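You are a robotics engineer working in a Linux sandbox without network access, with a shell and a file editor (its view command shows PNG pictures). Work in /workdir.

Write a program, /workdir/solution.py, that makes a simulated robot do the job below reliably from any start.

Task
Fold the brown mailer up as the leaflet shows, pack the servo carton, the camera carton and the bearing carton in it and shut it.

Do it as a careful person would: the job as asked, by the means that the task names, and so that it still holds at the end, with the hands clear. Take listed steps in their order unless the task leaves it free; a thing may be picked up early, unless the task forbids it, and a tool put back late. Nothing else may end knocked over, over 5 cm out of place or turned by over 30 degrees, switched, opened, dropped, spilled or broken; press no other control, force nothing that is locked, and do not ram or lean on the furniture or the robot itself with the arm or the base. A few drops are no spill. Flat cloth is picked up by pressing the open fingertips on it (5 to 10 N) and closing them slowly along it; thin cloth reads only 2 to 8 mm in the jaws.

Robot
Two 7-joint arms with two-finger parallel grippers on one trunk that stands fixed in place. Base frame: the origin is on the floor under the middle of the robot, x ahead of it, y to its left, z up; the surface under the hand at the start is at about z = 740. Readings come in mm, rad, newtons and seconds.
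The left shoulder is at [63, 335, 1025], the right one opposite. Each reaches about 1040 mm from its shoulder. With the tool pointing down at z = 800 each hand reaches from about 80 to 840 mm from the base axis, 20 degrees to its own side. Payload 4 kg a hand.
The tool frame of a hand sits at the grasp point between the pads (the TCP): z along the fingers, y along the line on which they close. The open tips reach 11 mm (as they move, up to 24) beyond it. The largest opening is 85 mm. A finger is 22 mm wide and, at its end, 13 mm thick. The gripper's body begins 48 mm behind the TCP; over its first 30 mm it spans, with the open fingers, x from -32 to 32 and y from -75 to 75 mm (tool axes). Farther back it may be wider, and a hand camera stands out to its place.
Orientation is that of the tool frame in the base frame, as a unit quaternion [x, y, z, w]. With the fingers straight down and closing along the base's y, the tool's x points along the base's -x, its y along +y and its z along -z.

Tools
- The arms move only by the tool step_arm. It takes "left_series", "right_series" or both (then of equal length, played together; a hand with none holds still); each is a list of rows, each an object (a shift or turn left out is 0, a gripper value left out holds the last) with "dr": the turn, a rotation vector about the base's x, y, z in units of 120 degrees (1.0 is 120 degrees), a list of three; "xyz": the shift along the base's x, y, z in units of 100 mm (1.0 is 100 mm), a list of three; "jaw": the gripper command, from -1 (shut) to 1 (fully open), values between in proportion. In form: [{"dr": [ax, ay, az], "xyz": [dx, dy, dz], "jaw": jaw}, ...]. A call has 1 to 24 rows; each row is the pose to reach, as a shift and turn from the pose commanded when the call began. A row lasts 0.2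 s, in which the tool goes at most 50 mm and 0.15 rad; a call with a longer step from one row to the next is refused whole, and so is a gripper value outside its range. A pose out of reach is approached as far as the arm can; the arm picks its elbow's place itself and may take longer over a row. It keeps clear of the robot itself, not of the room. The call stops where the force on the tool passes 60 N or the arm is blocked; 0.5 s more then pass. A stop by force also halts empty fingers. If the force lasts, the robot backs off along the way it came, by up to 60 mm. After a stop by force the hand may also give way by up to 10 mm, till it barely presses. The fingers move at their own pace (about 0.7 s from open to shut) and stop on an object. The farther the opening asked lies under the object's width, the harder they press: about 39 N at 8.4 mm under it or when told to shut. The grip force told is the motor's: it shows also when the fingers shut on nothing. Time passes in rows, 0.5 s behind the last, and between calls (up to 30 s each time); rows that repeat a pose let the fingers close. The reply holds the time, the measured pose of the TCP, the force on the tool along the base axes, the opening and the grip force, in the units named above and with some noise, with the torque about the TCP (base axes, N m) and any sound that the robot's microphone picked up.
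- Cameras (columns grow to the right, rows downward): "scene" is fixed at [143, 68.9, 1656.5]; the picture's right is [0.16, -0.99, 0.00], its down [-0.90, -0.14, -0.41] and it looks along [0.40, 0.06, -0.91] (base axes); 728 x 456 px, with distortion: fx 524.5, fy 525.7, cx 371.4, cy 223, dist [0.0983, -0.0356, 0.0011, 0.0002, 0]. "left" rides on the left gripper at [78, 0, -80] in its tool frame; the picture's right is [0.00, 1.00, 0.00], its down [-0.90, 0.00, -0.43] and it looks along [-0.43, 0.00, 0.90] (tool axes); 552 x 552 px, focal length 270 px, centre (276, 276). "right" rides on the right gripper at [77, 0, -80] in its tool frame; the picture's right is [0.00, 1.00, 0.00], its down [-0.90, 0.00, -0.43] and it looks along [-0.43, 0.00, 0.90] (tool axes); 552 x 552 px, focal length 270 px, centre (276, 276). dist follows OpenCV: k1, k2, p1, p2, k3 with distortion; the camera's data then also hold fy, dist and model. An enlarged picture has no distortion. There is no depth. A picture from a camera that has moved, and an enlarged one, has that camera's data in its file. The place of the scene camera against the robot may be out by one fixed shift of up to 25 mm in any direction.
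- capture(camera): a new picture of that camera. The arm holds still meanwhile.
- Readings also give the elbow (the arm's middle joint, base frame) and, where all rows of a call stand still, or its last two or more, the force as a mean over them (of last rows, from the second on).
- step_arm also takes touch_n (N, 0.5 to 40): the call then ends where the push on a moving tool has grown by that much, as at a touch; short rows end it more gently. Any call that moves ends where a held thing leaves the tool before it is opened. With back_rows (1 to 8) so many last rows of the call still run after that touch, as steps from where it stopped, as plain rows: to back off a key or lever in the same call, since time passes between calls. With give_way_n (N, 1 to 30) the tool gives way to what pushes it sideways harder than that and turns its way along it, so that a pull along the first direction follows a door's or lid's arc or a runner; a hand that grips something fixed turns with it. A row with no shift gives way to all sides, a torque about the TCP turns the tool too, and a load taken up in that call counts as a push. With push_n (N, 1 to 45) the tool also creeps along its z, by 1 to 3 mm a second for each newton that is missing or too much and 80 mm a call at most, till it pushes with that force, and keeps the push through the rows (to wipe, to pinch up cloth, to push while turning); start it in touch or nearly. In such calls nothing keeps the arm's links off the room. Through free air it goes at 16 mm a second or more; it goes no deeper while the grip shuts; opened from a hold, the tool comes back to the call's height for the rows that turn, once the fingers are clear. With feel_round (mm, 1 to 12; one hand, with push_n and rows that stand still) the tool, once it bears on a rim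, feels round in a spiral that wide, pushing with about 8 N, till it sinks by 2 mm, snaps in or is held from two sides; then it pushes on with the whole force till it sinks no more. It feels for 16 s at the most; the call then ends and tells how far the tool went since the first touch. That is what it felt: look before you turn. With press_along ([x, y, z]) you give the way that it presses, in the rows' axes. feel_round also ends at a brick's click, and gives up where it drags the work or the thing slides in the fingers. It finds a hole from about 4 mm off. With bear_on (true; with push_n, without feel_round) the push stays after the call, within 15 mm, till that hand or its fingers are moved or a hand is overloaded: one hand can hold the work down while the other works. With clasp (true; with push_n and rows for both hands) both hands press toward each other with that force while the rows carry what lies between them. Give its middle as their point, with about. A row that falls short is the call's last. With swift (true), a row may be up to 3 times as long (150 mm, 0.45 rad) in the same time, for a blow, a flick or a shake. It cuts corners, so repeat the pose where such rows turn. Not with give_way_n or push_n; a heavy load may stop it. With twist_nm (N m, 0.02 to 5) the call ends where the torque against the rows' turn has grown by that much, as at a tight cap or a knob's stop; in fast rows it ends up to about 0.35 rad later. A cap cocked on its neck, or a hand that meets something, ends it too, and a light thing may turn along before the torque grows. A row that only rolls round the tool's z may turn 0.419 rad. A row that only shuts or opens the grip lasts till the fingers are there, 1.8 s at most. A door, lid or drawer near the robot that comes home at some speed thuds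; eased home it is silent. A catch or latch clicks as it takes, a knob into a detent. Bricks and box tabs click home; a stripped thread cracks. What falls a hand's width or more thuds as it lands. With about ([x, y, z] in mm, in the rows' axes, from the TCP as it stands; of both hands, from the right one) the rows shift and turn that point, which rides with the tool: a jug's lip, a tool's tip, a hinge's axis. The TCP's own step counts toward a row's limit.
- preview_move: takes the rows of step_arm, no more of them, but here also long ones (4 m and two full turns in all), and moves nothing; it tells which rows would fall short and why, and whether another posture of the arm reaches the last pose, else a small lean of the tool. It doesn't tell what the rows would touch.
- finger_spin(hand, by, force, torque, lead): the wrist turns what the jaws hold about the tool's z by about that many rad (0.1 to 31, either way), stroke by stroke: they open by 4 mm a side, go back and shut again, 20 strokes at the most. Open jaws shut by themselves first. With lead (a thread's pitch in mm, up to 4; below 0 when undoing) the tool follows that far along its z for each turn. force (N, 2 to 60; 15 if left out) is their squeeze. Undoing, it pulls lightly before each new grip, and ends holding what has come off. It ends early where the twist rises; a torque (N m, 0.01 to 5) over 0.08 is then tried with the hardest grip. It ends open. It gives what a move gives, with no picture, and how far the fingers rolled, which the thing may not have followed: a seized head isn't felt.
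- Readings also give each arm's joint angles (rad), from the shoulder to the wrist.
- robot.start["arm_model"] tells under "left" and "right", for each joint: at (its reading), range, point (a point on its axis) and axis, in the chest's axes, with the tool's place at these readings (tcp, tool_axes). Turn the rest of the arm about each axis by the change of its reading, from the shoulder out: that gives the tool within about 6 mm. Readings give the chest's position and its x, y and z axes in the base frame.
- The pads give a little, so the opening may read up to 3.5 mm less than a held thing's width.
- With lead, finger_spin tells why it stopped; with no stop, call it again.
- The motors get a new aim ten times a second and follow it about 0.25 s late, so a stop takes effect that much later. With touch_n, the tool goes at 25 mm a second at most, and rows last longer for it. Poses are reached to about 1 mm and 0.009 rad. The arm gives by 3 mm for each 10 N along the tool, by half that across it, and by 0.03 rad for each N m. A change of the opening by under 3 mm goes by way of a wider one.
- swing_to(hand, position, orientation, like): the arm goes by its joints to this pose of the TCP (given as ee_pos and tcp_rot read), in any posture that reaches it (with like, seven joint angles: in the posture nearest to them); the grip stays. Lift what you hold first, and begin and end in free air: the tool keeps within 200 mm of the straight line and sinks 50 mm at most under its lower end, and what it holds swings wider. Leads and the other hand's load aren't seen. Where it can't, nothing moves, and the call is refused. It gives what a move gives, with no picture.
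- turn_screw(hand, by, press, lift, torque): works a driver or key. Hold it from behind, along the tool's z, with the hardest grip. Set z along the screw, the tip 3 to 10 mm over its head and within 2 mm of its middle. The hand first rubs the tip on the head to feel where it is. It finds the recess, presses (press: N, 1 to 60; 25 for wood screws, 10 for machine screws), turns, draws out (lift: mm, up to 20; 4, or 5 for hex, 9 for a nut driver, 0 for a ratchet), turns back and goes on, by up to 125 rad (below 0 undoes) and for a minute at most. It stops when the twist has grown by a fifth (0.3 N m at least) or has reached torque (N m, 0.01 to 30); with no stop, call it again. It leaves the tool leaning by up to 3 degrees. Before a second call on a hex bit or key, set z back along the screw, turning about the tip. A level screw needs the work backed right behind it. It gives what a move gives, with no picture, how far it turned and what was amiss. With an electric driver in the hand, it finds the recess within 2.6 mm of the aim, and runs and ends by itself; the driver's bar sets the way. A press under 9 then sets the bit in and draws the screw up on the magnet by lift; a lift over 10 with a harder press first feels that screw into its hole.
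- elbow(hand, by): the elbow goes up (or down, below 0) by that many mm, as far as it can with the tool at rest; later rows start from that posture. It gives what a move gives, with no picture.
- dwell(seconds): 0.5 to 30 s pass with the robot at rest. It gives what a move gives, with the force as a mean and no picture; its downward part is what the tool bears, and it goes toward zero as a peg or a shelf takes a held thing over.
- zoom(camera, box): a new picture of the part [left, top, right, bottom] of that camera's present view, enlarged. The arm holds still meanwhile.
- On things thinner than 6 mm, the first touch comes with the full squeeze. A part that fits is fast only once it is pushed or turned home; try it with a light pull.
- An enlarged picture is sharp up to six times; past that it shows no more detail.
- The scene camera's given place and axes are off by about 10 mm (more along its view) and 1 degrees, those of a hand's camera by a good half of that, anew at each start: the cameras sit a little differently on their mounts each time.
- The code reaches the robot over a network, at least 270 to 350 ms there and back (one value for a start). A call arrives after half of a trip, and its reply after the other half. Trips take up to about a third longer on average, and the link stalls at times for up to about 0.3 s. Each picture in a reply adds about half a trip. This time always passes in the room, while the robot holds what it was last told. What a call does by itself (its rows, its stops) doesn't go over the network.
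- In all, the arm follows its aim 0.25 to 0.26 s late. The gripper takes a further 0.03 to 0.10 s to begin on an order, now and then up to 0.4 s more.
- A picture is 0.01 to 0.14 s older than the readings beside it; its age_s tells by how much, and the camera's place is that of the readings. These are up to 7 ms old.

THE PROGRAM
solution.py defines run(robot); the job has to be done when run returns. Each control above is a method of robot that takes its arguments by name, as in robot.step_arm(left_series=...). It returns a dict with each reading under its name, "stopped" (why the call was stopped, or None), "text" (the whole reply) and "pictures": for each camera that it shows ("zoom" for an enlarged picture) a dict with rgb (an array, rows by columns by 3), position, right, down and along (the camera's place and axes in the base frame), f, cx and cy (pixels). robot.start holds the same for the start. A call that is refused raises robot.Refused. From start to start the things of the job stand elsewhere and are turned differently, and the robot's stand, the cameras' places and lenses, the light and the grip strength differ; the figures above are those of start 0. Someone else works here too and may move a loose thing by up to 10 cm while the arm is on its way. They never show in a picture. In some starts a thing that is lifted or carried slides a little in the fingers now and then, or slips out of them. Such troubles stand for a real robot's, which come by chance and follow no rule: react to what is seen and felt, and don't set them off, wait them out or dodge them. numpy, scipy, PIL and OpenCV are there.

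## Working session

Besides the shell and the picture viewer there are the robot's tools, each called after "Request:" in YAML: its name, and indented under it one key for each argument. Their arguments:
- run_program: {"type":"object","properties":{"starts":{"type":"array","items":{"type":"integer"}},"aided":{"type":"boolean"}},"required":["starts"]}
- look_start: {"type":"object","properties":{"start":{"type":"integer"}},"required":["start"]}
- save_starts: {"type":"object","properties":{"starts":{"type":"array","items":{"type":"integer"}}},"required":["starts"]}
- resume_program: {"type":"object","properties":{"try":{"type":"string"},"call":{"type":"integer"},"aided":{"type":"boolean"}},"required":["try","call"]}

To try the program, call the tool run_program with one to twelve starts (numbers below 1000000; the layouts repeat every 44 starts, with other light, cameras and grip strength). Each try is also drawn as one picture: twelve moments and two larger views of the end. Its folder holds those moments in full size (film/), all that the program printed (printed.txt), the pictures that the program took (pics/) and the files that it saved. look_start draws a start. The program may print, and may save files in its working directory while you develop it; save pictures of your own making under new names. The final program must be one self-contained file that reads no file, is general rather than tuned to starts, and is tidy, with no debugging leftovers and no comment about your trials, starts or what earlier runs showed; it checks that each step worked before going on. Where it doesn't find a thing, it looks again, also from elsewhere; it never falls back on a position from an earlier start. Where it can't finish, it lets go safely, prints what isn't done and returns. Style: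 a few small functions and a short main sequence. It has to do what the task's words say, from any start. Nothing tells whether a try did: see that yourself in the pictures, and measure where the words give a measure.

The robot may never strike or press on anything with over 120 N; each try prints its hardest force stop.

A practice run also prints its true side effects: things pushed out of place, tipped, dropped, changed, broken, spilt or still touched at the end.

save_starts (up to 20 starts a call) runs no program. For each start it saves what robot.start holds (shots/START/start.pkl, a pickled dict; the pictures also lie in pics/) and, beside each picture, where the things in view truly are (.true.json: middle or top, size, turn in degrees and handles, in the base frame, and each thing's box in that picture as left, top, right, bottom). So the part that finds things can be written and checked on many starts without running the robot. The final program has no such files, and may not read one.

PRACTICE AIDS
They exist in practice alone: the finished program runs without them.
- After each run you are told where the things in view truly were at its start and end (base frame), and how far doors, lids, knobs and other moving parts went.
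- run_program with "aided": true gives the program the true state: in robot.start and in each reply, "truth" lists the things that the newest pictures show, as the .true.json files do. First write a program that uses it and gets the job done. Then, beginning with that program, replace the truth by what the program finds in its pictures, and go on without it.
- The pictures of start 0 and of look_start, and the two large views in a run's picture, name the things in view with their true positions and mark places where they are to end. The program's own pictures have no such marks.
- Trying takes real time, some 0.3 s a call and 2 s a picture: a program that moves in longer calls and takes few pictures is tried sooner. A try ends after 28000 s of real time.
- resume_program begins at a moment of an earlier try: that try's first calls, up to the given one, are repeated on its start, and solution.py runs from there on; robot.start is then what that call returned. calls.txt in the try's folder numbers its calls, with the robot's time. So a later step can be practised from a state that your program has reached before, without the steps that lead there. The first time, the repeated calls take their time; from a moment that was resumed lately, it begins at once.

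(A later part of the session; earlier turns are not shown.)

```bash
cd /workdir; ls dev dev/src; wc -l dev/src/*.py; cat dev/mk; cat dev/src/f_cartons.py
```

```text
dev:
J
L
base.py
blank.png
chk.py
col.py
debug.py
e1.py
e2.py
e3.py
e4.py
e5.py
e6.py
e7.py
e8.py
e9.py
ed.py
final_071.py
final_075.py
k1.py
k2.py
k3.py
k4.py
k5.py
k6.py
k7.py
k8.py
k9.py
kin.py
lay.py
layouts.pk
leaf.png
lg
lib0.py
lib1.py
mk
o1.py
o10.py
o11.py
o12.py
o13.py
o14.py
o2.py
o3.py
o4.py
o5.py
o6.py
o7.py
o8.py
o9.py
outl.py
ov.py
p
pp.py
rect.png
rect.py
s.png
sheet.py
sheet0.png
sheet1.png
sheet2.png
sheet3.png
sim.pk
sim.py
src
src_054
src_057
src_058
src_060
src_067
src_069
src_071
src_074
steps.py
steps_050.py
summ.py
t_survey.py
tr.py
util.py
v1.py
v10.py
v11.py
v2.py
v3.py
v4.py
v5.py
v6.py
v7.py
v8.py
v9.py
x_back.py
x_drop.py
x_lock.py
x_peek.py
x_short.py
x_shut.py
x_swing.py

dev/src:
a_geometry.py
b_vision.py
c_hands.py
d_plan.py
e_look.py
f_cartons.py
g_fold.py
h_main.py
  183 dev/src/a_geometry.py
  267 dev/src/b_vision.py
  246 dev/src/c_hands.py
  125 dev/src/d_plan.py
  104 dev/src/e_look.py
  178 dev/src/f_cartons.py
  364 dev/src/g_fold.py
   75 dev/src/h_main.py
 1542 total
#!/usr/bin/env python3
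"""mk final | mk [first[:last]] [from=RUN] [fail=N]"""
import sys,glob,pickle,zlib,base64,os,time
os.chdir('/workdir')
src=''.join(open(f).read() for f in sorted(glob.glob('dev/src/*.py')))
args=sys.argv[1:]
if args!=['final']:
    o=dict(a.split('=') for a in args if '=' in a); r=([a for a in args if '=' not in a] or ['0:'])[0].split(':')+['']
    first=int(r[0] or 0); resume=None
    if 'from' in o:
        d=glob.glob('runs/'+o['from']+'*')[0]; n,s=pickle.loads(zlib.decompress(open(d+'/state%02d.pk'%first,'rb').read()))
        resume=(n,base64.b64encode(zlib.compress(pickle.dumps(s))).decode()); print('resume',os.path.basename(d),'call',n)
    src+='\nFIRST, LAST, MAXFAIL = %d, %s, %s\nRESUME = %r\n'%(first,r[1] or None,o.get('fail',3),resume)+open('dev/debug.py').read()
    if 'extra' in o: src+=open(o['extra']).read()
open('solution.py','w').write(src); compile(src,'solution.py','exec'); print(len(src.split('\n')),'lines',time.strftime('%H:%M'))
# ---------------------------------------------------------------- handling the cartons

def direction_to(hand, spot):
    x, y = spot[:2] - shoulder(hand.side)[:2]
    return np.degrees(np.arctan2(y, x))


def obstruction(mailer, q):
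    """How many edge points of the mailer's upright panels lie where the open hand is at this pose."""
    rim = place(mailer.rim(), mailer.spot)
    x, y, z = ((rim[rim[:, 2] > 25] - q[:3]) @ tool_axes(q)).T
    fingers, body = (abs(x) < 18) & (abs(y) < 75) & (z < 0), (abs(x) < 45) & (abs(y) < 85) & (z < -55)
    return (fingers | body | (abs(x - 70) < 40) & (abs(y) < 35) & (z < -70)).sum()


def grip_on(hand, name, any_side):
    """The easiest pose in which to grip a carton; its gap is the carton's width there."""
    def cost(option):
        quarter, lean = option
        off = wrap(yaw + 90 * quarter - direction_to(hand, vec(x, y)))
        return (abs(off + 20) + lean + 4 * strain(hand.side, [grip(*option)], (0, 0, 0))
                + 50 * obstruction(hand.rig.mailer, grip(*option)))

    def grip(quarter, lean):
        return Frame(x, y, yaw + 90 * quarter).at(0, 0, height - 10.5, -lean, gap=(width, length)[quarter % 2])

    length, width, height = CARTONS[name]
    x, y, yaw = hand.rig.cartons[name].spot
    quarters = range(0, 4, 1 if any_side or length == width else 2)
    return grip(*min(itertools.product(quarters, (8, 16, 24, 32) if any_side else [14]), key=cost))


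def is_packed(rig, name):
    return rig.mailer.angles['left outer'] > 80 and (abs(rig.mailer.local(rig.cartons[name].spot)) < (50, 85)).all()


def pick(hand, name, any_side=False):
    """Takes a carton up, after a look at it from high up and another from close above."""
    cartons, still = hand.rig.cartons, 0
    for _ in range(8):
        before = cartons[name].spot
        hand.travel(with_gap(grip_on(hand, name, any_side), 85) + shift(z=30 if still else 85))
        seek_carton(hand, name, [hand.view()])
        if is_packed(hand.rig, name):
            raise Failed(f'the {name} carton has fallen into the mailer')
        still = still + 1 if cartons[name].near(before, 12, 360) else 0
        if still == 2:
            break
    else:
        raise Failed(f'the {name} carton does not stay in its place')
    grip = grip_on(hand, name, any_side)
    hand.travel(with_gap(grip, grip[6] + 18) + shift(z=25))
    hand.move(with_gap(grip, grip[6] + 18), mm=10)
    hand.move(with_gap(grip, grip[6] - 10), rest=3)
    hand.load, hand.taken_at = name, grip
    hand.check_grip()
    hand.rise(grip[2] + 40)
    hand.check_grip()


def set_down(hand, q):
    """Lowers the held carton to this pose and lets go of it."""
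    width = hand.reading('opening')
    hand.move(with_gap(q, width - 10) + shift(z=22), mm=20)
    hand.check_grip()
    hand.load = None
    hand.lower(with_gap(q, width - 10))
    hand.move(with_gap(hand.aim, width + 5), rest=2, sync=False)
    hand.rise(40)


def park(hand, name, spot):
    pick(hand, name, any_side=True)
    z, lean = hand.taken_at[2] + .5, np.hypot(*hand.taken_at[3:5])
    q = Frame(*spot[:2], direction_to(hand, spot) - 15).at(0, 0, z, -lean, gap=hand.aim[6])
    hand.travel(q + shift(z=40))
    set_down(hand, q)
    hand.rise(90)
    hand.rig.cartons[name] = Frame(*spot)


def make_room(rig):
    """Moves the cartons that lie where the mailer is to go."""
    hand, table = rig.right, rig.table
    for _ in range(5):
        go_home(hand)
        views = [hand.view()]
        for name in CARTONS:
            seek_carton(hand, name, views)
        ways = [way_between(table, *ends) for ends in ((rig.mailer.spot, table.back_place),
                                                       (table.back_place, table.sides_place))]
        moves = parking(table, rig.cartons, np.vstack(ways))
        if not moves:
            return
        for name, spot in moves.items():
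            park(hand, name, spot)
    raise Failed('the cartons stay in the way')


def fetch(hand, name, y):
    """Carries a carton low over the table and round the mailer, and lifts it before the front wall."""
    rig, mailer = hand.rig, hand.rig.mailer
    if hand.aim[2] > 200:
        hand.travel(hand.placed(pose(-20, 250, 240, gap=85)))
    easier_place = parking(rig.table, rig.cartons, [mailer.spot]).get(name)
    if easier_place is not None and mailer.local(rig.cartons[name].spot)[0] > -60:
        park(hand, name, easier_place)
    pick(hand, name)
    (here_x, here_y), z, held = mailer.local(hand.aim[:3]), hand.aim[2], hand.aim[6]
    if hand.side * here_y > 110:
        hand.travel(hand.placed(pose(np.clip(here_x, -96, -20), 220, z, -14, gap=held)))
        hand.work(pose(-96, 150, z, -14, gap=held))
    hand.travel(mailer.at(-96, y, z, -14, gap=held))
    approach(hand, pose(-96, hand.side * y, 85, -14, gap=held))
    hand.check_grip()


def find_packed(hand, name):
    """A carton's x and y in the mailer's frame, and how far the carton reaches from there along both."""
    rig, view = hand.rig, approach(hand, OVERLOOK)
    floor = patches([place([(-40, -70, 0), (40, -70, 0), (40, 70, 0), (-40, 70, 0)], rig.mailer.spot)])
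    carton = find_carton([view], rig.mailer, name, floor)
    if carton is None:
        rig.cartons[name] = Frame(*rig.mailer.at(-100, 0, 0)[:3])
        raise Failed(f'the {name} carton is not in the mailer')
    rig.cartons[name] = carton
    corners = place(carton_corners(name), (0, 0, carton.spot[2] - rig.mailer.spot[2]))
    return *rig.mailer.local(carton.spot), *corners.max(0)[:2]


def pull_back(hand, x, y, half_y):
    """Closes the fingers on a carton that lies in the tuck's way, and slides it toward the back wall."""
    mailer, y = hand.rig.mailer, np.clip(y, -14, 14)
    over = mailer.at(max(x, -24), y, 0, -8, gap=min(2 * half_y + 14, 75))
    hand.travel(over + shift(z=100), 240)
    hand.move(over + shift(z=50), mm=20)
    hand.lower(over + shift(z=6))
    hand.move(with_gap(hand.aim, 28), rest=3, sync=False)
    hand.move(mailer.at(10, y, hand.aim[2], -8, gap=28), mm=8, sync=False)
    hand.move(with_gap(hand.aim, hand.reading('opening') + 5), rest=2, sync=False)
    hand.rise(40)
    hand.move(mailer.at(-15, 0, 100, -8, gap=hand.aim[6]))


def put_in(hand, name, y, z, lean=0):
    """Lets a carton go this high in the mailer, where the fingers clear the walls and its neighbours."""
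    mailer, entry = hand.rig.mailer, np.clip(y, -14, 14)
    retire(hand.other)
    if not is_packed(hand.rig, name):
        fetch(hand, name, entry)
        hand.move(*[mailer.at(8, entry, height, -14, gap=hand.aim[6]) for height in (85, 65)], mm=25)
        set_down(hand, mailer.at(15, y, hand.taken_at[2] + z, -14, lean))
        hand.move(mailer.at(-15, 0, 100, -14, gap=hand.aim[6]))
    for tries_left in (2, 1, 0):
        x, y, half_x, half_y = find_packed(hand, name)
        if x - half_x > -38 or not tries_left:
            return
        pull_back(hand, x, y, half_y)


def slide_aside(hand, name, side):
    """Pushes a packed carton along the floor till it lies near a side wall, which the wing must still pass."""
    def finger(y, z):
        return hand.rig.mailer.at(x, side * y, z, -12)

    clear = hand.rig.mailer.at(-15, 0, 100, -12)
    for tries_left in (3, 2, 1, 0):
        x, y, _, half = find_packed(hand, name)
        if side * y + half > 65 or not tries_left:
            return
        start, end = side * y - half - 19, 56 - 2 * half
        hand.travel(clear, 240)
        hand.move(finger(start, 40), rest=1)
        hand.lower(finger(start, 9))
        hand.move(finger(end, hand.aim[2]), mm=8, rest=1)
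        hand.move(finger(end - 3, hand.aim[2]), finger(end - 3, 40), clear)
```

```bash
cd /workdir; cat dev/src/h_main.py; cat dev/src/d_plan.py
```

```text
# ---------------------------------------------------------------- the job

def draw_back(hand):
    """Puts a held carton back, opens the fingers, draws them off the work and takes them home."""
    hand.let_go()
    held, hand.load = hand.load and hand.reading('opening') > hand.aim[6] + 4, None
    if held:
        hand.travel(with_gap(hand.taken_at, hand.aim[6]) + shift(z=35), 100)
        set_down(hand, hand.taken_at + shift(z=1))
    hand.sync()
    q = with_gap(hand.aim, min(hand.reading('opening') + 12, 85))
    hand.move(q, rest=2)
    hand.move(q - shift(*tool_axes(q)[:, 2] * np.clip(200 - q[2], 0, 50)), mm=20)
    go_home(hand)


def back_off(rig):
    """Clears both hands of the work, the one that holds it down last."""
    for hand in sorted(rig.hands, key=lambda hand: hand.bearing):
        for clear in (draw_back, draw_back, lambda hand: hand.swing(home(hand))):
            try:
                clear(hand)
                break
            except Failed as why:
                print(f'backing off: {why}')


def attempt(rig, step, arguments):
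    """Does a step with the mailer in its place; where that fails, backs off and tries again."""
    for _ in range(5):
        try:
            if rig.station is not None:
                carry(rig.right, rig.station)
            return step(*arguments)
        except (Failed, ValueError, cv2.error) as why:
            print(f'{step.__name__}: {why}')
            back_off(rig)
    raise Failed(step.__name__)


def move_on(rig):
    """Takes the mailer to the place for the next folds."""
    rig.station = rig.table.sides_place if rig.mailer.angles['back'] > 60 else rig.table.back_place
    carry(rig.right, rig.station)


def list_steps(rig):
    """The parts of the job, each with the steps that do it."""
    left, right = rig.hands
    ears = [(fold_ear, hand, wall) for hand in rig.hands for wall in ('back', 'front')]
    return {
        'find the blank': [(survey, rig)],
        'raise the front wall': [(make_room, rig), (raise_front, rig)],
        'raise the back wall': [(make_room, rig), (move_on, rig), (raise_back, left)],
        'fold the ears in': [(move_on, rig), *ears, (square_walls, right)],
        'lock the side walls': [(raise_side, right), (raise_side, left), (lock_side, left), (lock_side, right)],
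        'pack the servo carton': [(put_in, right, 'servo', -12, 2.5), (slide_aside, right, 'servo', -1)],
        'pack the camera carton': [(put_in, right, 'camera', 36, 16.5, -15), (slide_aside, right, 'camera', 1)],
        'pack the bearing carton': [(put_in, right, 'bearing', -2, 19.5)],
        'fold the wings and the tuck': [(fold_wing, left), (fold_tuck, right), (fold_wing, right)],
        'shut the lid': [(shut, right), (square_ends, right)]}


def run(robot):
    rig = Rig(robot)
    to_do = list_steps(rig)
    try:
        for part, steps in list(to_do.items()):
            for step, *arguments in steps:
                attempt(rig, step, arguments)
            del to_do[part]
    except Failed:
        print('Not done:', ', '.join(to_do))
    else:
        print('The mailer is folded, packed and shut.')
# ---------------------------------------------------------------- choosing where to work

def strain(side, poses, spots):
    """By how many mm these poses in the mailer's frame lie beyond an arm's easy reach."""
    wrists = place([wrist(pose(*q)) for q in poses], spots)
    reach = np.linalg.norm(wrists - shoulder(side), axis=-1)
    return np.max([265 - reach, reach - 700, 175 - wrists[..., 0], 0 * reach], 0).max(-1)


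class Table:
    """Where things can stand on the mat, and where the blank has room, which is also off its front edge."""

    def __init__(self, mat, front):
        self.mat = filled(mat, 21)
        self.support = depth_in(self.mat)
        self.room = depth_in(self.mat | (abs(MAP[..., 0] - (front + 180) / 2) < (front - 140) / 2))
        self.sides_place = place_for_sides(self)
        self.back_place = place_for_back(self, self.sides_place)

    @staticmethod
    def lack(depth, points, spots):
        """By how many mm these points in the mailer's frame lack 8 mm of this support or room."""
        found = read(depth, cells(place([(x, y, 0) for x, y in points], np.reshape(spots, (-1, 3)))), True)
        return np.maximum(8 - found, 0).max(1)


BLANK_CORNERS = [(x, s * y) for s in (1, -1) for x, y in (
    (-112, 100), (-94, 132), (-46, 213), (0, 214), (46, 213), (120, 130), (187, 129), (260, 66), (266, 0))]


def place_for_sides(table):
    """Where the sides are folded and the mailer is packed and shut."""
    spots = grid(range(430, 530, 5), range(60, 280, 5), (8, 12, 16))
    cost = (table.lack(table.support, [(-52, 87), (-52, -87), (-24, 238), (-24, -238)], spots)
            + table.lack(table.room, [(50, 214), (50, -214), (150, 130), (150, -130), (130, 0)], spots)
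            + strain(1, [(33, 82, 15, -37)], spots)
            + strain(-1, [(19, -10, 80, -8), (-9, 16, 80, -8), (94, -15, 150, 0, -22), (-22, -15, 124, 0, -8)], spots)
            + table.lack(table.support, [(-60, -345), (60, -345)], spots) * .15
            + abs(spots - (465, 145, 12)) @ (.08, .03, .3))
    return spots[cost.argmin()]


def place_for_back(table, near):
    """Where the back wall is raised, which needs room beyond the tuck."""
    spots = grid(range(320, 480, 5), range(40, 290, 10), range(0, 50, 5))
    cost = (table.lack(table.support, [(-45, 87), (-45, -87), (-30, -190), (300, -30), (300, 50)], spots)
            + table.lack(table.room, BLANK_CORNERS, spots)
            + strain(1, [(284, 10, 0), (-98, 15, 108, -26)], spots)
            + strain(-1, [(5, -10, 0), (0, -190, 0, 0, -25)], spots)
            + abs(spots - (430, near[1], 5)) @ (.03, .05, .1))
    return spots[cost.argmin()]


def way_between(table, start, end):
    """Places through which the blank gets from one place to another, brushing against the least."""
    def way(bow, turning):
        share = np.linspace(0, 1, 13)[:, None]
        middles = np.array([place([(60, 0, 0)], spot)[0, :2] for spot in (start, end)])
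        middle = middles[0] + share * (middles[1] - middles[0]) + sin(180 * share) * bow
        yaw = start[2] + share * turning
        return np.hstack([middle - 60 * np.hstack([cos(yaw), sin(yaw)]), yaw])

    def cost(option):
        spots = way(*option)
        return (table.lack(table.room, BLANK_CORNERS, spots).sum() + table.lack(table.support, [(30, 0)], spots).sum()
                + strain(-1, [(-53, 0, 50)], spots).max() + .05 * np.hypot(*option[0]) + .2 * abs(option[1]))

    short = wrap(end[2] - start[2])
    turnings = [short, short - 360 * np.sign(short)] if abs(short) > 90 else [short]
    return way(*min(itertools.product(grid(range(-100, 61, 20), range(-100, 101, 20)), turnings), key=cost))


def crowding(hand, work, hold):
    """By how many mm the arms come too near each other at these poses in the mailer's frame."""
    lines = [arm_line(side, hand.rig.mailer.at(*q)) for side, q in ((hand.side, work), (-hand.side, hold))]
    ones, others = (np.linspace(line[:-1], line[1:], 12).reshape(-1, 3) for line in lines)
    return max(140 - np.linalg.norm(ones[:, None] - others, axis=2).min(), 0)


def roles_for_front(rig):
    """The hand that folds the front wall, and the pose in which the other holds the blank meanwhile."""
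    def post(y, lean):
        return pose(0, y, 2 + 11 * sin(lean), 0, lean * np.sign(y), 90 * np.sign(y), 65)

    def cost(option):
        hand, y, lean = option
        s, spot = np.sign(y), rig.mailer.spot
        on_floor = pose(30, -27 * s, 0, 4, 18 * s)
        lifting = [(pose(x, -30 * s, z), on_floor) for x, z in ((-130, 0), (-130, 90), (-70, 50))]
        sweeping = [(pose(x, -45 * s, z), post(y, lean)) for x, z in ((-120, 20), (-50, 50), (-20, 25))]
        return (sum(strain(hand.side, [work], spot) + strain(-hand.side, [hold], spot) + crowding(hand, work, hold)
                    for work, hold in lifting + sweeping)
                + 3 * rig.table.lack(rig.table.support, [(-40, y * 1.05), (40, y * 1.05)], spot)[0]
                - .1 * abs(y) + .1 * lean)

    hand, y, lean = min(itertools.product(rig.hands, (180, -180, 150, -150), (0, 20)), key=cost)
    return hand, post(-hand.side * y, lean)


def easy_azimuth(hand, poses):
    """The azimuth, as near 180 as may be, that keeps the wrist off its stop at these poses."""
    def winding(azimuth):
        return max(158, *[abs(posture(hand.side, hand.placed(pose(*q[:3], azimuth=azimuth)))[6]) for q in poses])

    return min((180, 165, 195, 150, 210), key=winding)


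def parking(table, cartons, spots):
    """New places for the cartons that lie where the blank goes on these spots or the hands work."""
    blank = np.array([(x, y, 0) for x, y in BLANK_CORNERS[:9] + BLANK_CORNERS[:8:-1]])
    hands = (place(grid((-170, -110), (-50, 50), [0])[[0, 1, 3, 2]], spots[0]),
             place(grid((-100, 100), (-245, 245), [0])[[0, 1, 3, 2]], spots[-1]))
    clear = -depth_in(patches([*place(blank, spots), *hands]))
    reach = np.linalg.norm(MAP + (0, 0, 345) - shoulder(-1), axis=2)
    ease = np.min([clear - 40, table.support - 28, 700 - reach, reach - 280, MAP[..., 0] - 230], 0)
    places, moves = {name: carton.spot for name, carton in cartons.items()}, {}
    for name in sorted(places, key=lambda name: ease.flat[distance_to(places[name]).argmin()]):
        here = distance_to(places[name])
        apart = np.min([distance_to(spot) for other, spot in places.items() if other != name], 0) - 80
        if min(apart.flat[here.argmin()], clear.flat[here.argmin()] - 40, 700 - reach.flat[here.argmin()]) < 0:
            best = (np.minimum(np.minimum(ease, apart), 12) - .02 * here).argmax()
            places[name] = moves[name] = MAP.reshape(-1, 3)[best]
    return moves
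```

```bash
cd /workdir; cat dev/src/g_fold.py
```

```text
# ---------------------------------------------------------------- folding

def retire(hand):
    """Takes a hand out of the other's way, to the side of the mailer."""
    hand.let_go()
    q = hand.placed(pose(-20, 220, 140, 0, 10))
    if not hand.is_at(q, 15):
        hand.travel(q)


def hold(hand, post, height, force=24):
    """Holds the mailer down with the fingertips at this pose."""
    if not np.array_equal(hand.post, post):
        hand.let_go()
        approach(hand, post, height)
        hand.work(post + shift(z=8), mm=25, sync=True)
        hand.work(post, mm=4)
        hand.bear(force)
        hand.post = post
    hand.keep_bearing()


def hold_floor(hand):
    if not hand.bearing:
        retire(hand.other)
    hold(hand, pose(-8, 15, 5, -4, 15), 130, 34)


def hold_ridge(hand):
    """Takes a fresh hold on the top of a side wall, clear of the lid's way."""
    def astride(x, y, z):
        return pose(x, y, z, 0, 18, 90, 40)

    if not hand.bearing:
        retire(hand.other)
        retire(hand)
        hand.travel(hand.placed(astride(-25, 220, 140)))
        approach(hand, astride(-25, 105, 100))
        hand.work(astride(-25, 92, 69), mm=25)
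    hand.let_go()
    hold(hand, astride(-15, 92, 61), 69, 30)


def lift_edge(hand, edge, out, length, azimuth):
    """Bends a flat panel up by pushing its free edge toward its crease and raising it along an arc."""
    def arc(angle, push):
        inward = length * (1 - cos(angle)) + push * cos(angle) - 11
        height = (length - .3 * push) * sin(angle) - sink * cos(angle)
        return pose(*(edge - vec(*out) * inward), height, azimuth=azimuth)

    push, sink = -7, 1.5
    approach(hand, arc(0, push), 90)
    hand.work(arc(0, push) + shift(z=7), mm=25, rest=1, sync=True)
    hand.sync()
    for _ in range(13):
        hand.work(arc(0, push), mm=3, rest=2)
        against, bearing = hand.force()[:2] @ hand.rig.mailer.along(out[0], out[1] * hand.side), hand.force()[2]
        if against > 13 and (bearing > 3 or sink == 5):
            break
        sink = min(sink + np.clip(6 - bearing, 0, 5) / 3, 5)
        if bearing > 2 or (sink == 5 and push > -7):
            push = np.clip(push + np.clip(15 - against, 0, 7) / 1.2, 5, 22)
        elif sink == 5:  # the table ends short of the finger, so it feels for it closer to the panel
            push, sink = -2, 1.5
            hand.work(arc(0, -7) + shift(z=6), arc(0, push) + shift(z=6), mm=5, rest=1)
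    hand.work(*[arc(angle, push) for angle in range(3, 61, 3)])
    hand.work(arc(60, -5), arc(30, -25))


def raise_front(rig):
    """Lifts the front wall's edge, then sweeps the wall well past upright so that it stays up."""
    def sweep(angle):
        overhang = max(cos(angle), 0)
        x = 62 + 46 * cos(angle) + sin(angle) + 15 * overhang
        return pose(-x, 45 * s, 1 + 46 * sin(angle) - cos(angle) - 8 * overhang, azimuth=azimuth)

    hand, post = roles_for_front(rig)
    s = np.sign(post[1])
    if rig.mailer.angles['front'] < 20:
        hold(hand.other, pose(30, -27 * s, 6, 4, 18 * s, 0), 90, 34)
        lift_edge(hand, (-112, 30 * s), (-1, 0), 61, 180)
        confirm(hand, 'front', 25, 20)
    azimuth = easy_azimuth(hand, [(-130, 45 * s, 20), (-70, 45 * s, 50), (0, 45 * s, 130)])
    hold(hand.other, post, 45)
    approach(hand, sweep(22) + shift(x=-8), 60)
    hand.work(sweep(22) + shift(x=-8), mm=25, sync=True)
    hand.work(*map(sweep, range(24, 143, 6)), rest=2)
    hand.work(sweep(143), sweep(148))
    rig.wait(15)
    hand.work(*map(sweep, (140, 125, 110, 95, 80, 70)))
    hand.rise(105)
    hand.work(pose(0, 45 * s, 130, azimuth=azimuth, gap=60))
    rig.mailer.expect({'left front ear': -8, 'right front ear': -8}, 4)
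    confirm(hand, 'front', 85, 68)
    clear_hands(rig)


def go_home(hand):
    hand.travel(home(hand), max(hand.rig.mailer.rim()[:, 2].max() + 30, 110))


def clear_hands(rig):
    """Takes both hands home, the one that holds the mailer down last."""
    for hand in sorted(rig.hands, key=lambda hand: hand.bearing):
        go_home(hand)


def carry(hand, spot):
    """Drags the mailer to this place, a quarter turn at a time: by its front wall, or by a locked side."""
    rig = hand.rig
    for _ in range(5):
        if rig.mailer.near(spot, 20, 5):
            return
        clear_hands(rig)
        way = way_between(rig.table, rig.mailer.spot, spot)
        way = [Frame(*step) for step in way if abs(step[2] - way[0, 2]) < 100]
        s = min((1, -1), key=lambda s: abs(posture(hand.side, way[len(way) // 2].at(-53, 0, 42, azimuth=90 * s))[6]))
        locked = rig.mailer.angles[f'{hand.name} outer'] > 80
        pinch = pose(-28, 84.5 * hand.side, 44, -14) if locked else pose(-53, -35 * s, 42, azimuth=90 * s)
        mirrored = pinch * (1, hand.side, 1, 1, 1, hand.side, 1)
        approach(hand, with_gap(mirrored, 45), 100)
        hand.work(with_gap(mirrored, 45), mm=25, sync=True)
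        hand.work(mirrored, rest=3)
        hand.work(mirrored + shift(z=8))
        hand.move(*[step.at(*pinch + shift(z=8)) for step in way[1:]], way[-1].at(*pinch), mm=20, sync=False)
        hand.move(way[-1].at(*with_gap(pinch, 30)), rest=2)
        hand.rise(110)
        rig.mailer.spot = way[-1].spot
        look(rig, [hand.view()])
    raise Failed('the mailer does not stay where it is put')


def raise_back(hand):
    """Lifts the tuck, pinches it and swings the lid with the back wall well past upright."""
    def arc(angle, gap=0):
        lean = -np.clip((angle - 85) / 2.2, 0, 26)
        radius = 160.2 + np.interp(angle, [0, 10, 45, 95, 135], [0, 2, 0, 0, 5])
        return pose(51 + radius * cos(angle) + 27 * sin(lean), 15, 1 + radius * sin(angle) + 27 * cos(lean),
                    lean, 0, -90, gap)

    rig, angles = hand.rig, hand.rig.mailer.angles
    first = np.clip(angles['back'] + .6 * angles['lid'], 0, 85)
    straddle = arc(first, 60) + shift(x=27 * cos(first), z=-17 * cos(first))
    if first + angles['tuck'] < 23:
        hold(hand.other, pose(5, -12, 5, -4, 15), 90, 34)
        lift_edge(hand, (266, 10), (1, 0), 54.6, 180)
        confirm(hand, 'tuck', 28, 23)
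    hold(hand.other, pose(0, 190, 6.6, 0, 25, -90, 65), 90)
    approach(hand, straddle, straddle[2] + 90)
    hand.work(straddle, mm=25, sync=True)
    hand.work(arc(first, 60), mm=5)
    hand.work(arc(first), rest=3)
    hand.work(*[arc(angle) for angle in (3, 6, 9, 12, 16, *range(20, 143, 7), 144, 149) if angle > first])
    rig.wait(20)
    hand.work(*map(arc, range(132, 84, -7)))
    hand.work(arc(86, 60), rest=2, sync=True)
    hand.rise(245)
    hand.work(pose(-10, 15, 245, azimuth=-90, gap=60))
    rig.mailer.expect({'lid': 7, 'tuck': 0, 'left wing': 0, 'right wing': 0}, 4)
    confirm(hand, 'back', 82, 72)
    clear_hands(rig)


def fold_ear(hand, wall):
    """Sweeps the ear of the front or back wall in over the floor with a leaning finger."""
    def sweep(angle, off=1):
        out, inward = vec(0, 1), vec(-s * sin(82), 0)
        x, y = ((s * 54, 92.6) + (30 * cos(angle) + off * sin(angle)) * out
                + (30 * sin(angle) - off * cos(angle)) * inward)
        return pose(x + s * 11 * np.clip(3 * cos(angle), -1, 1), y, 17, 0, 45)

    s, crease = 1 if wall == 'back' else -1, f'{hand.name} {wall} ear'
    hold_floor(hand.other)
    approach(hand, sweep(0, 19) + shift(y=50), 110)
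    hand.work(sweep(0, 19) + shift(y=50, z=30), sweep(0, 19), sync=True)
    hand.lower_elbow()
    hand.work(*map(sweep, np.linspace(0, 155, 20)))
    hand.rig.wait(8)
    hand.work(*map(sweep, np.linspace(155, 90, 5)), sweep(90, 36))
    hand.work(sweep(90, 36) + shift(y=40, z=50), sync=True)
    hand.rig.mailer.expect({wall: 76}, 5)
    confirm(hand, crease, 88, 55, steady=True)


def square_walls(hand):
    """Pushes the front and back walls upright again, as folding the ears leans them out."""
    def tip(x, y, z):
        return pose(x, y, z, 0, 45)

    hold_floor(hand.other)
    approach(hand, tip(-88, 72, 90))
    hand.work(tip(-88, 72, 40), sync=True)
    hand.work(tip(-61, 72, 40), mm=6, rest=1)
    hand.work(tip(-88, 72, 40), tip(-88, 170, 70), tip(125, 190, 110), tip(125, 112, 110), sync=True)
    hand.work(tip(54, 112, 110), mm=10, rest=1, sync=True)
    hand.work(tip(100, 112, 110), tip(100, 190, 110), mm=15, sync=True)
    hand.rig.mailer.expect({'front': 86}, 3)
    retire(hand)
    confirm(hand, 'back', 82, 72)


def raise_side(hand):
    """Lifts the side's inner wall, pinches it and pulls the outer wall up by it."""
    def arc(angle, gap=0):
        ridge = (angle + 90) / 2
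        return pose(-10, 87.2 + 60.6 * cos(angle) + 5.4 * cos(ridge), 29 + 58.6 * sin(angle) + 5.4 * sin(ridge),
                    gap=gap)

    hold_floor(hand.other)
    if hand.rig.mailer.angles[f'{hand.name} inner'] < 18:
        lift_edge(hand, (-24, 212), (0, 1), 61.5, -90)
        confirm(hand, f'{hand.name} inner', 25, 18)
    approach(hand, pose(-10, 181, 11, gap=70), 70)
    hand.work(pose(-10, 181, 11, gap=70), mm=25, sync=True)
    hand.work(arc(0, 70), mm=5)
    hand.work(arc(0), rest=3)
    hand.work(*map(arc, range(5, 91, 5)), rest=2)
    hand.work(arc(75), arc(60), arc(60, 50), rest=2)
    hand.rise(140)
    retire(hand)
    confirm(hand, f'{hand.name} outer', 42, 30)


def roll_side(hand):
    """Pushes the side upright, and rolls the inner wall over the ears with one finger while
    the other backs the outer wall."""
    def fork(out, z, lean, gap=0):
        return pose(-8, 87.2 + out + gap / 2 * cos(lean), z - gap / 2 * sin(lean), 0, lean, gap=gap)

    def rolled(angle):
        lean, behind = np.interp(angle, [60, 90, 135, 170], [40, 30, 15, 0]), np.interp(angle, [40, 60], [11.3, 0])
        out = -5.4 * sin(angle / 2) - 35 * sin(angle) + cos(angle) + behind * cos(lean)
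        z = 61.6 + 5.4 * cos(angle / 2) + 35 * cos(angle) + sin(angle) - behind * sin(lean)
        room = np.interp(angle, [90, 135], [9, 1.5])
        return fork(out, z, lean, np.interp(angle, [15, 55], [0, 1]) * (room - out) / cos(lean))

    approach(hand, fork(135, 50, 40), 150)
    hand.work(fork(135, 50, 40), sync=True)
    hand.work(*[fork(10 + 101 * cos(angle), 101 * sin(angle) - 7, 40) for angle in range(35, 91, 5)], rest=1)
    hand.lower_elbow()
    hand.work(*map(rolled, np.linspace(4, 180, 48)), rest=1)
    hand.work(with_gap(rolled(180), 0), rest=3)
    hand.lower_elbow()


def lock_side(hand):
    """Rolls the side in, then presses its ridge down and squeezes it till the tab clicks into the floor."""
    def astride(x, z, lean, gap):
        return pose(x, 88.2 - gap / 2, z, lean, gap=gap)

    rig, clicks = hand.rig, hand.rig.clicks
    hold_floor(hand.other)
    roll_side(hand)
    hand.work(astride(-8, 28, 0, 16), astride(33, 32, -37, 16), astride(33, 22, -37, 12), rest=2)
    for z in range(14, 0, -3):
        hand.work(astride(33, z, -37, 12), mm=2, rest=2)
        if hand.force()[2] > 9:
            break
    for depth in (9, 12, 15):
        squeezed = astride(33, z, -37, 0) + shift(y=-3.7)
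        hand.work(astride(33, z, -37, 12), squeezed, rest=4)
        hand.work(squeezed - shift(z=depth), mm=2, rest=1)
        hand.work(astride(33, z - depth, -37, 13), rest=3)
        rig.wait(1)
        if rig.clicks > clicks:
            break
    hand.work(astride(33, 30, -37, 20), astride(-8, 90, 0, 30))
    retire(hand)
    locked = {'front ear': 90, 'back ear': 90, 'outer': 90, 'ridge': 85, 'inner': 95}
    locked = {f'{hand.name} {name}': angle for name, angle in locked.items()} | {'front': 86, 'back': 85}
    rig.mailer.expect(locked, 1)
    confirm(hand, f'{hand.name} outer', 90, 82)
    rig.mailer.expect(locked, .8)


# ---------------------------------------------------------------- shutting

def look_from_behind(hand):
    hold_ridge(hand.other)
    if not hand.is_at(hand.placed(LOOKOUT)):
        hand.travel(hand.placed(LOOKOUT + shift(y=90)))
    approach(hand, LOOKOUT)


def fold_tuck(hand):
    """Pinches the tuck of the upright lid from the side and turns it forward about its crease."""
    def pinch(angle, gap=0, y=58):
        return pose(58 - 26 * sin(angle), y, 161 + 26 * cos(angle), 0, 90, 90 - angle, gap)

    hold_ridge(hand.other)
    approach(hand, OVERLOOK)
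    hand.travel(hand.placed(pinch(0, 80, 150)), 240)
    hand.work(pinch(0, 80), mm=25, sync=True)
    hand.work(pinch(0), rest=3)
    hand.work(*map(pinch, range(4, 113, 6)), rest=1)
    hand.work(*map(pinch, range(104, 51, -6)))
    hand.work(pinch(56, 36), rest=2)
    hand.work(pinch(56, 36, 150), mm=25)
    hand.travel(hand.placed(OVERLOOK))
    confirm(hand, 'tuck', 52, 25)


def fold_wing(hand):
    """Bends a wing of the upright lid forward with one finger while the other backs the lid."""
    def fork(rear, out, gap):
        return pose(rear - gap / 2, 83.2 + out, 105, 0, 60, -90, gap)

    def push(angle):
        pad = (np.interp(angle, [20, 45, 100, 130], (48, 45, 53, 57)) - 38 * sin(angle)
               + np.interp(angle, [75, 100, 130], [11.3, 0, -3]))
        gap = np.interp(angle, [20, 60], [0, 1]) * (np.interp(angle, [100, 140], [69, 58]) - pad)
        return fork(pad + gap, 38 * cos(angle) + sin(angle), gap)

    look_from_behind(hand)
    hand.travel(hand.placed(fork(105, 70, 0)))
    hand.work(fork(105, 38, 0), sync=True)
    hand.work(*map(push, np.linspace(0, 166, 41)), rest=1)
    hand.rig.wait(.5)
    hand.work(*map(push, np.linspace(158, 74, 10)), fork(77, 80, 50))
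    hand.work(LOOKOUT + shift(y=70), sync=True)
    hand.travel(hand.placed(LOOKOUT))
    confirm(hand, f'{hand.name} wing', 90, 75, steady=True)


def shut(hand):
    """Tips the lid forward, guides the tuck in behind the front wall and presses the lid down."""
    def on_lid(slope, along, lean, gap, off=1, tilt=8):
        x = 55 - along * cos(slope) + off * sin(slope) - gap / 2 * cos(lean)
        z = 61.6 + along * sin(slope) + off * cos(slope) + gap / 2 * sin(lean) + 11 * sin(tilt)
        return pose(x, 15, z, lean, tilt, -90, gap)

    def behind(slope, off=1):
        return on_lid(slope, 88, 0, 0, off + 11.3 * sin(slope), np.interp(slope, [45, 80], [8, 22]))

    rig = hand.rig
    look_from_behind(hand)
    rig.station = None
    rig.mailer.expect({'lid': 52}, 5)
    hand.work(behind(96, 17), mm=25)
    hand.work(*map(behind, np.linspace(96, 38, 15)), on_lid(32, 99, 0, 0), rest=1)
    hand.work(on_lid(37, 89, 0, 46), rest=3)
    hand.work(on_lid(37, 70, -18, 36), mm=3, rest=1)
    hand.work(*[on_lid(slope, 70, slope - 55, 36) for slope in range(35, 22, -2)], rest=1)
    hand.work(on_lid(18, 70, -18, 36), on_lid(14, 70, -5, 40), mm=3, rest=1)
    hand.other.let_go()
    hand.work(on_lid(11, 68, 0, 60), on_lid(7, 66, 0, 60), on_lid(-3, 66, 0, 60), mm=3, rest=2)
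    rig.wait(5)
    hand.travel(hand.placed(LOOKOUT))
    rig.mailer.expect({'tuck': 88}, 1.5)
    confirm(hand, 'lid', 92, 85)


def square_ends(hand):
    """Pushes the back and front walls of the shut mailer upright."""
    look_from_behind(hand)
    for off, on, lean in ((84, 63, 25), (-82, -61, 0)):
        clear, pressed = (pose(x, 30, 50, 0, lean, -90) for x in (off, on))
        hand.travel(hand.placed(clear), 110)
        hand.work(pressed, mm=4, rest=2)
        hand.work(clear)
    hand.travel(hand.placed(LOOKOUT))
    hand.rig.mailer.expect({'front': 90, 'back': 90}, 1.5)
    confirm(hand, 'lid', 92, 85)
    clear_hands(hand.rig)
```

```bash
cd /workdir; cat dev/src/c_hands.py; cat dev/src/e_look.py
```

```text
# ---------------------------------------------------------------- moving

UPPER_ARM, FOREARM = 421, 314


def tip_length(gap):
    """How far the fingertips reach beyond the tool's origin."""
    return np.interp(gap, [0, 21, 43, 64, 85], [24.1, 24.1, 22, 17.9, 11.2])


def tool_axes(q):
    return turn((-q[4], q[3], 0)) @ turn((0, 0, q[5])) @ np.diag([1, -1, -1])


def wrist(q):
    return q[:3] - 334 * tool_axes(q)[:, 2]


def shoulder(side):
    return vec(60, 335 * side, 1025) - TABLE


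def arm_line(side, q, out=70):
    """Shoulder, elbow, wrist and fingertips at this pose, with the elbow swung out by this angle."""
    reach = wrist(q) - shoulder(side)
    length, ahead = np.clip(np.linalg.norm(reach), 200, 730), unit(reach)
    along = (length ** 2 + UPPER_ARM ** 2 - FOREARM ** 2) / (2 * length)
    aside = turn(-side * out * ahead) @ unit(vec(0, 0, 1) - ahead[2] * ahead)
    elbow = shoulder(side) + along * ahead + np.sqrt(UPPER_ARM ** 2 - along ** 2) * aside
    return np.array([shoulder(side), elbow, wrist(q), q[:3]])


def posture(side, q):
    """The joint angles at this pose, with the elbow out so far that the wrist can roll both ways."""
    def joints(out):
        links = np.array([(0, 0, 1), *map(unit, np.diff(arm_line(side, q, out), axis=0))])
        hinges = [vec(0, 1, 0), *np.cross(links[:-1], links[1:]), -tool_axes(q)[:, 1]]
        twists = [np.arctan2(np.cross(a, b) @ link, a @ b) for a, b, link in zip(hinges, hinges[1:], links)]
        bends = np.arccos((links[:-1] * links[1:]).sum(1))
        return np.degrees(np.insert(twists * vec(-side, side, side, side), (1, 2, 3), bends))
    return min(map(joints, (70, 80, 90, 55, 40)), key=lambda angles: max(abs(angles[6]), 165))


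class Hand:
    """One arm, moved through fingertip poses."""

    def __init__(self, rig, name):
        self.rig, self.name, self.side = rig, name, SIDE[name]
        self.other = None
        self.bearing, self.post = 0, None
        self.load, self.taken_at = None, None
        self.aim = pose(0, 0, 0, gap=min(self.reading('opening'), 85))
        self.sync()

    def reading(self, key):
        return self.rig.reply[f'{self.name}_{key}']

    def joints(self):
        return np.degrees(self.reading('joint angles'))

    def force(self):
        return vec(*(self.rig.reply.get(f'{self.name}_mean force') or self.reading('wrist_force')))

    def is_free(self):
        return np.linalg.norm(self.force()) < 2.5

    def tool_frame(self, q):
        axes = tool_axes(q)
        return q[:3] + self.origin() - axes[:, 2] * tip_length(q[6]), axes

    def origin(self):
        return TABLE + self.rig.cameras[self.name].error[6:]

    def measured(self):
        axes = Rotation.from_quat(self.reading('tcp_rot')).as_matrix()
        back, gap = -axes[:, 2], self.aim[6]
        slant = max(np.hypot(*back[:2]), 1e-9)
        lean = back[:2] / slant * np.degrees(np.arctan2(slant, back[2]))
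        x, y, _ = turn((-lean[1], lean[0], 0)).T @ axes[:, 0]
        tip = self.reading('ee_pos') - self.origin() - back * tip_length(gap)
        return pose(*tip, *lean, np.degrees(np.arctan2(y, x)), gap)

    def is_at(self, q, within=6):
        return abs(wrap(self.measured() - q))[:6].max() < within

    def sync(self):
        self.aim = self.measured()

    def rows(self, way, mm):
        """The way cut into steps of at most so many mm."""
        rows, start = [], self.aim
        for end in way:
            end = pose(*end[:5], start[5] + wrap(end[5] - start[5]), end[6])
            length = np.linalg.norm(self.tool_frame(end)[0] - self.tool_frame(start)[0])
            angle = np.hypot(*(end - start)[3:5]) + abs(end - start)[5]
            rows += list(np.linspace(start, end, int(max(length / mm, angle / 8)) + 2)[1:])
            start = end
        return rows

    def play(self, rows, **options):
        origin, axes = self.tool_frame(self.aim)
        series = [{'xyz': list((position - origin) / 100),
                   'dr': list(Rotation.from_matrix(turned @ axes.T).as_rotvec(degrees=True) / 120),
                   'jaw': float(np.clip(q[6] / 42.5 - 1, -1, 1))}
                  for q, (position, turned) in zip(rows, map(self.tool_frame, rows))]
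        self.aim = rows[-1]
        return self.rig.call('step_arm', **{f'{self.name}_series': series}, **options)['stopped']

    def move(self, *way, mm=45, rest=0, sync=True):
        """Goes through the poses and rests for so many rows. With sync off, the way goes on
        from the pose last asked for, which keeps up a push."""
        if sync and self.is_free():
            self.sync()
        rows = self.rows(way, mm)
        rows += rows[-1:] * max(rest, mm > 30)
        stops = 0
        while rows:
            some, rows = rows[:24], rows[24:]
            why = self.play(some)
            if why:
                self.sync()
                self.check_grip()
                stops += 1
                row = re.search(r'row (\d+)', why)
                if stops > 3 or not row or not ('held thing' in why or self.other.name in why):
                    raise Failed(f'the {self.name} hand was {why}')
                rows = self.rows(some[int(row.group(1)) - 1:] + rows, 45)
            self.other.keep_bearing(renew=bool(why))
        if self.is_free() and not self.is_at(self.aim, 4):
            self.sync()

    def lower(self, q):
        """Goes down to this pose, or to just over what the fingers or their load meet before."""
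        if self.play(self.rows([q], 5), touch_n=6):
            self.sync()
            self.move(self.aim + shift(z=2 + .3 * self.force()[2]), sync=False)
            self.sync()

    def check_grip(self):
        if self.load and abs(self.reading('opening') - self.taken_at[6]) > 4:
            self.rig.cartons[self.load].spot[:2] = self.aim[:2]
            raise Failed(f'the {self.load} carton is not in the fingers')

    def placed(self, q):
        """A pose that is given in the mailer's frame, mirrored for the right hand."""
        return self.rig.mailer.at(*(q * vec(1, self.side, 1, 1, self.side, self.side, 1)))

    def work(self, *way, sync=False, **options):
        self.move(*map(self.placed, way), sync=sync, **options)

    def rise(self, height):
        self.sync()
        if self.aim[2] < height - 3:
            self.move(self.aim + shift(z=height - self.aim[2]))

    def travel(self, q, height=0):
        """Goes to a pose by way of this height, and there takes the posture that suits the pose."""
        self.let_go()
        self.rise(height or q[2])
        end = q + shift(z=max(height - q[2], 0))
        joints = posture(self.side, end)
        if abs(joints - self.joints())[6] > 110:
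            self.unwind(joints[6])
        self.move(end)
        if not self.is_at(end):
            self.move(end, rest=2)
        if not self.is_at(end):
            raise Failed(f'the {self.name} hand falls short of its aim')
        if abs(joints - self.joints()).max() > 15:
            self.swing(end)
        if height > q[2]:
            self.move(q)

    def swing(self, q):
        """Goes to a pose in free air and to its usual posture, however the arm was wound before."""
        position, axes = self.tool_frame(q)
        self.rig.call('swing_to', hand=self.name, position=list(position), like=list(np.radians(posture(self.side, q))),
                      orientation=list(Rotation.from_matrix(axes).as_quat()))
        self.sync()

    def unwind(self, roll):
        """Rolls the wrist to this angle; where there is no room for that, nearer to the shoulder."""
        for _ in range(3):
            by = self.side * (posture(self.side, self.aim)[6] - roll)
            try:
                return self.swing(self.aim + pose(0, 0, 0, azimuth=by))
            except Failed:
                self.move(self.aim + shift(*90 * unit(shoulder(self.side)[:2] - self.aim[:2]), 15))

    def lower_elbow(self):
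        """Takes the elbow well out, which keeps the wrist from straightening."""
        by = TABLE[2] + arm_line(self.side, self.aim, 85)[1, 2] - self.reading('elbow')[2]
        if by < -30:
            self.rig.call('elbow', hand=self.name, by=by)

    def bear(self, force):
        """Presses down, and keeps pressing while the other hand works."""
        self.play([self.aim] * 6, push_n=force, press_along=[0, 0, -1], bear_on=True)
        self.bearing = force

    def keep_bearing(self, renew=False):
        if self.bearing and (renew or self.force()[2] < .6 * self.bearing):
            self.sync()
            if self.aim[2] < self.post[2] - 10:
                raise Failed(f'the {self.name} hand has slipped off the mailer')
            self.bear(self.bearing)

    def let_go(self):
        """Takes the fingers straight up from what they press on."""
        if self.bearing:
            self.bearing, self.post = 0, None
            self.rig.call('step_arm', **{f'{self.name}_series': [{'xyz': [0, 0, .4]}]})
            self.sync()

    def view(self):
        return self.rig.view(self.name)


class Rig:
    """The robot, its newest readings and what it knows of the mailer."""

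    def __init__(self, robot):
        self.robot, self.reply = robot, robot.start
        self.cameras = {name: Camera() for name in ('left', 'right', 'scene')}
        self.left, self.right = self.hands = Hand(self, 'left'), Hand(self, 'right')
        self.left.other, self.right.other = self.right, self.left
        self.mailer, self.cartons, self.table, self.station = Mailer(0, 0, 0), {}, None, None
        self.clicks = 0

    def call(self, tool, **arguments):
        try:
            reply = getattr(self.robot, tool)(**arguments)
        except self.robot.Refused as why:
            raise Failed(f'{tool} was refused: {why}') from None
        if 'left_ee_pos' in reply:
            self.reply = reply
        self.clicks += 'click' in reply['text']
        return reply

    def wait(self, seconds):
        self.call('dwell', seconds=seconds)

    def view(self, camera):
        return View(self.call('capture', camera=camera)['pictures'][camera], self.cameras[camera])


# ---------------------------------------------------------------- finding things

OVERLOOK = pose(60, 20, 250, 0, 25, gap=85)  # from here a hand sees into the mailer, over its upright lid
LOOKOUT = pose(110, 100, 150, 0, 35, -90)  # from here it sees the mailer's back and side
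NEARBY = grid(range(-120, 121, 8), range(-120, 121, 8), range(-32, 33, 4))
ANYWHERE = grid(range(220, 660, 12), range(-100, 420, 12), range(-180, 180, 6))


def home(hand):
    return pose(370, 185 + 285 * hand.side, 280, gap=85)


def views_around(hand):
    """Pictures of the table from three sides."""
    s, views = hand.side, []
    for q in (pose(420, 130 + 110 * s, 150, 0, 25 * s, 180, 85), pose(430, 130 - 20 * s, 230, 0, 0, -90 * s, 85),
              pose(520, 130 + 150 * s, 260, -15, 0, 0, 85)):
        hand.travel(q)
        views.append(hand.view())
    hand.travel(home(hand))
    return views


def survey(rig):
    """Finds the blank, calibrates the cameras on it, and maps the mat."""
    rig.cameras = {name: Camera() for name in rig.cameras}
    for hand in rig.hands:
        hand.swing(home(hand))
    views = [rig.view('scene'), *views_around(rig.left), *views_around(rig.right)]
    mailer = rig.mailer = Mailer(0, 0, 0)
    mailer.spot = search(views[0:1] + views[2::3], mailer, ANYWHERE)
    if fit(views, mailer, list(rig.cameras.values()), (24, 20, 14, 14, 8, 8, 4, 3, 3))[0] < .7:
        raise Failed('the blank is not found')
    learn_casts(views, mailer)
    rig.table = Table(*mat_seen(views, mailer))


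def locate(rig, views, spot):
    """Takes the mailer's place from these views if they show it well near this spot."""
    trial = Mailer(*spot, rig.mailer.angles)
    trial.expected = rig.mailer.expected
    matched, doubt = fit(views, trial)
    if matched < .5 or doubt > 2.5:
        return False
    rig.mailer.spot, rig.mailer.angles = trial.spot, trial.angles
    return True


def look(rig, views):
    """Updates the mailer's place: from the first view if that will do, else by a search in all cameras."""
    if not locate(rig, views[:1], rig.mailer.spot):
        views = views + [rig.view(name) for name, camera in rig.cameras.items()
                         if camera not in [view.camera for view in views]]
        if not any(locate(rig, views, search(views, rig.mailer, spots))
                   for spots in (rig.mailer.spot + NEARBY, ANYWHERE)):
            raise Failed('the mailer is not seen')


def approach(hand, q, height=0):
    """Brings the hand over a pose in the mailer's frame, and looks where the mailer is now."""
    rig, q = hand.rig, q + shift(z=max(height - q[2], 0))
    before = rig.mailer.spot
    hand.travel(hand.placed(q))
    view = hand.view()
    look(rig, [view])
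    if not rig.mailer.near(before, 20, 6):
        raise Failed('the mailer has been moved')
    if not rig.mailer.near(before, 3, 1):
        hand.work(q)
    return view


def confirm(hand, crease, usual, least, steady=False):
    """Looks at a crease that has been folded; fails if it stands at less than the least angle.
    With steady, it also fails if the mailer has slid away from the folding finger."""
    rig, before = hand.rig, hand.rig.mailer.spot
    views = [hand.view(), rig.view('scene')]
    rig.mailer.expect({crease: usual}, 5)
    with contextlib.suppress(Failed):
        look(rig, views)
    rig.mailer.expect({crease: likeliest_angle(views, rig.mailer, rig.table, crease, usual)}, 5)
    look(rig, views)
    if rig.mailer.angles[crease] < least:
        raise Failed(f'the {crease} crease stands at {rig.mailer.angles[crease]:.0f} degrees')
    if steady and not rig.mailer.near(before, 9, 5):
        raise Failed('the mailer has slid away')


def seek_carton(hand, name, views):
    """Updates a carton's place from these views, or else from further ones."""
    rig = hand.rig
    likely = (rig.table.support > -30) * (distance_to(shoulder(hand.side)) < 850)
    if name in rig.cartons:
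        likely = likely * np.where(distance_to(rig.cartons[name].spot) < 130, 1, .6)
    carton = find_carton(views, rig.mailer, name, likely)
    for x, y in ((360, -100), (480, 100), (480, -200), (330, 200)):
        if carton is None:
            hand.travel(pose(x, y, 280, gap=85))
            carton = find_carton([hand.view()], rig.mailer, name, likely)
    if carton is None:
        raise Failed(f'the {name} carton is not found')
    rig.cartons[name] = carton
```

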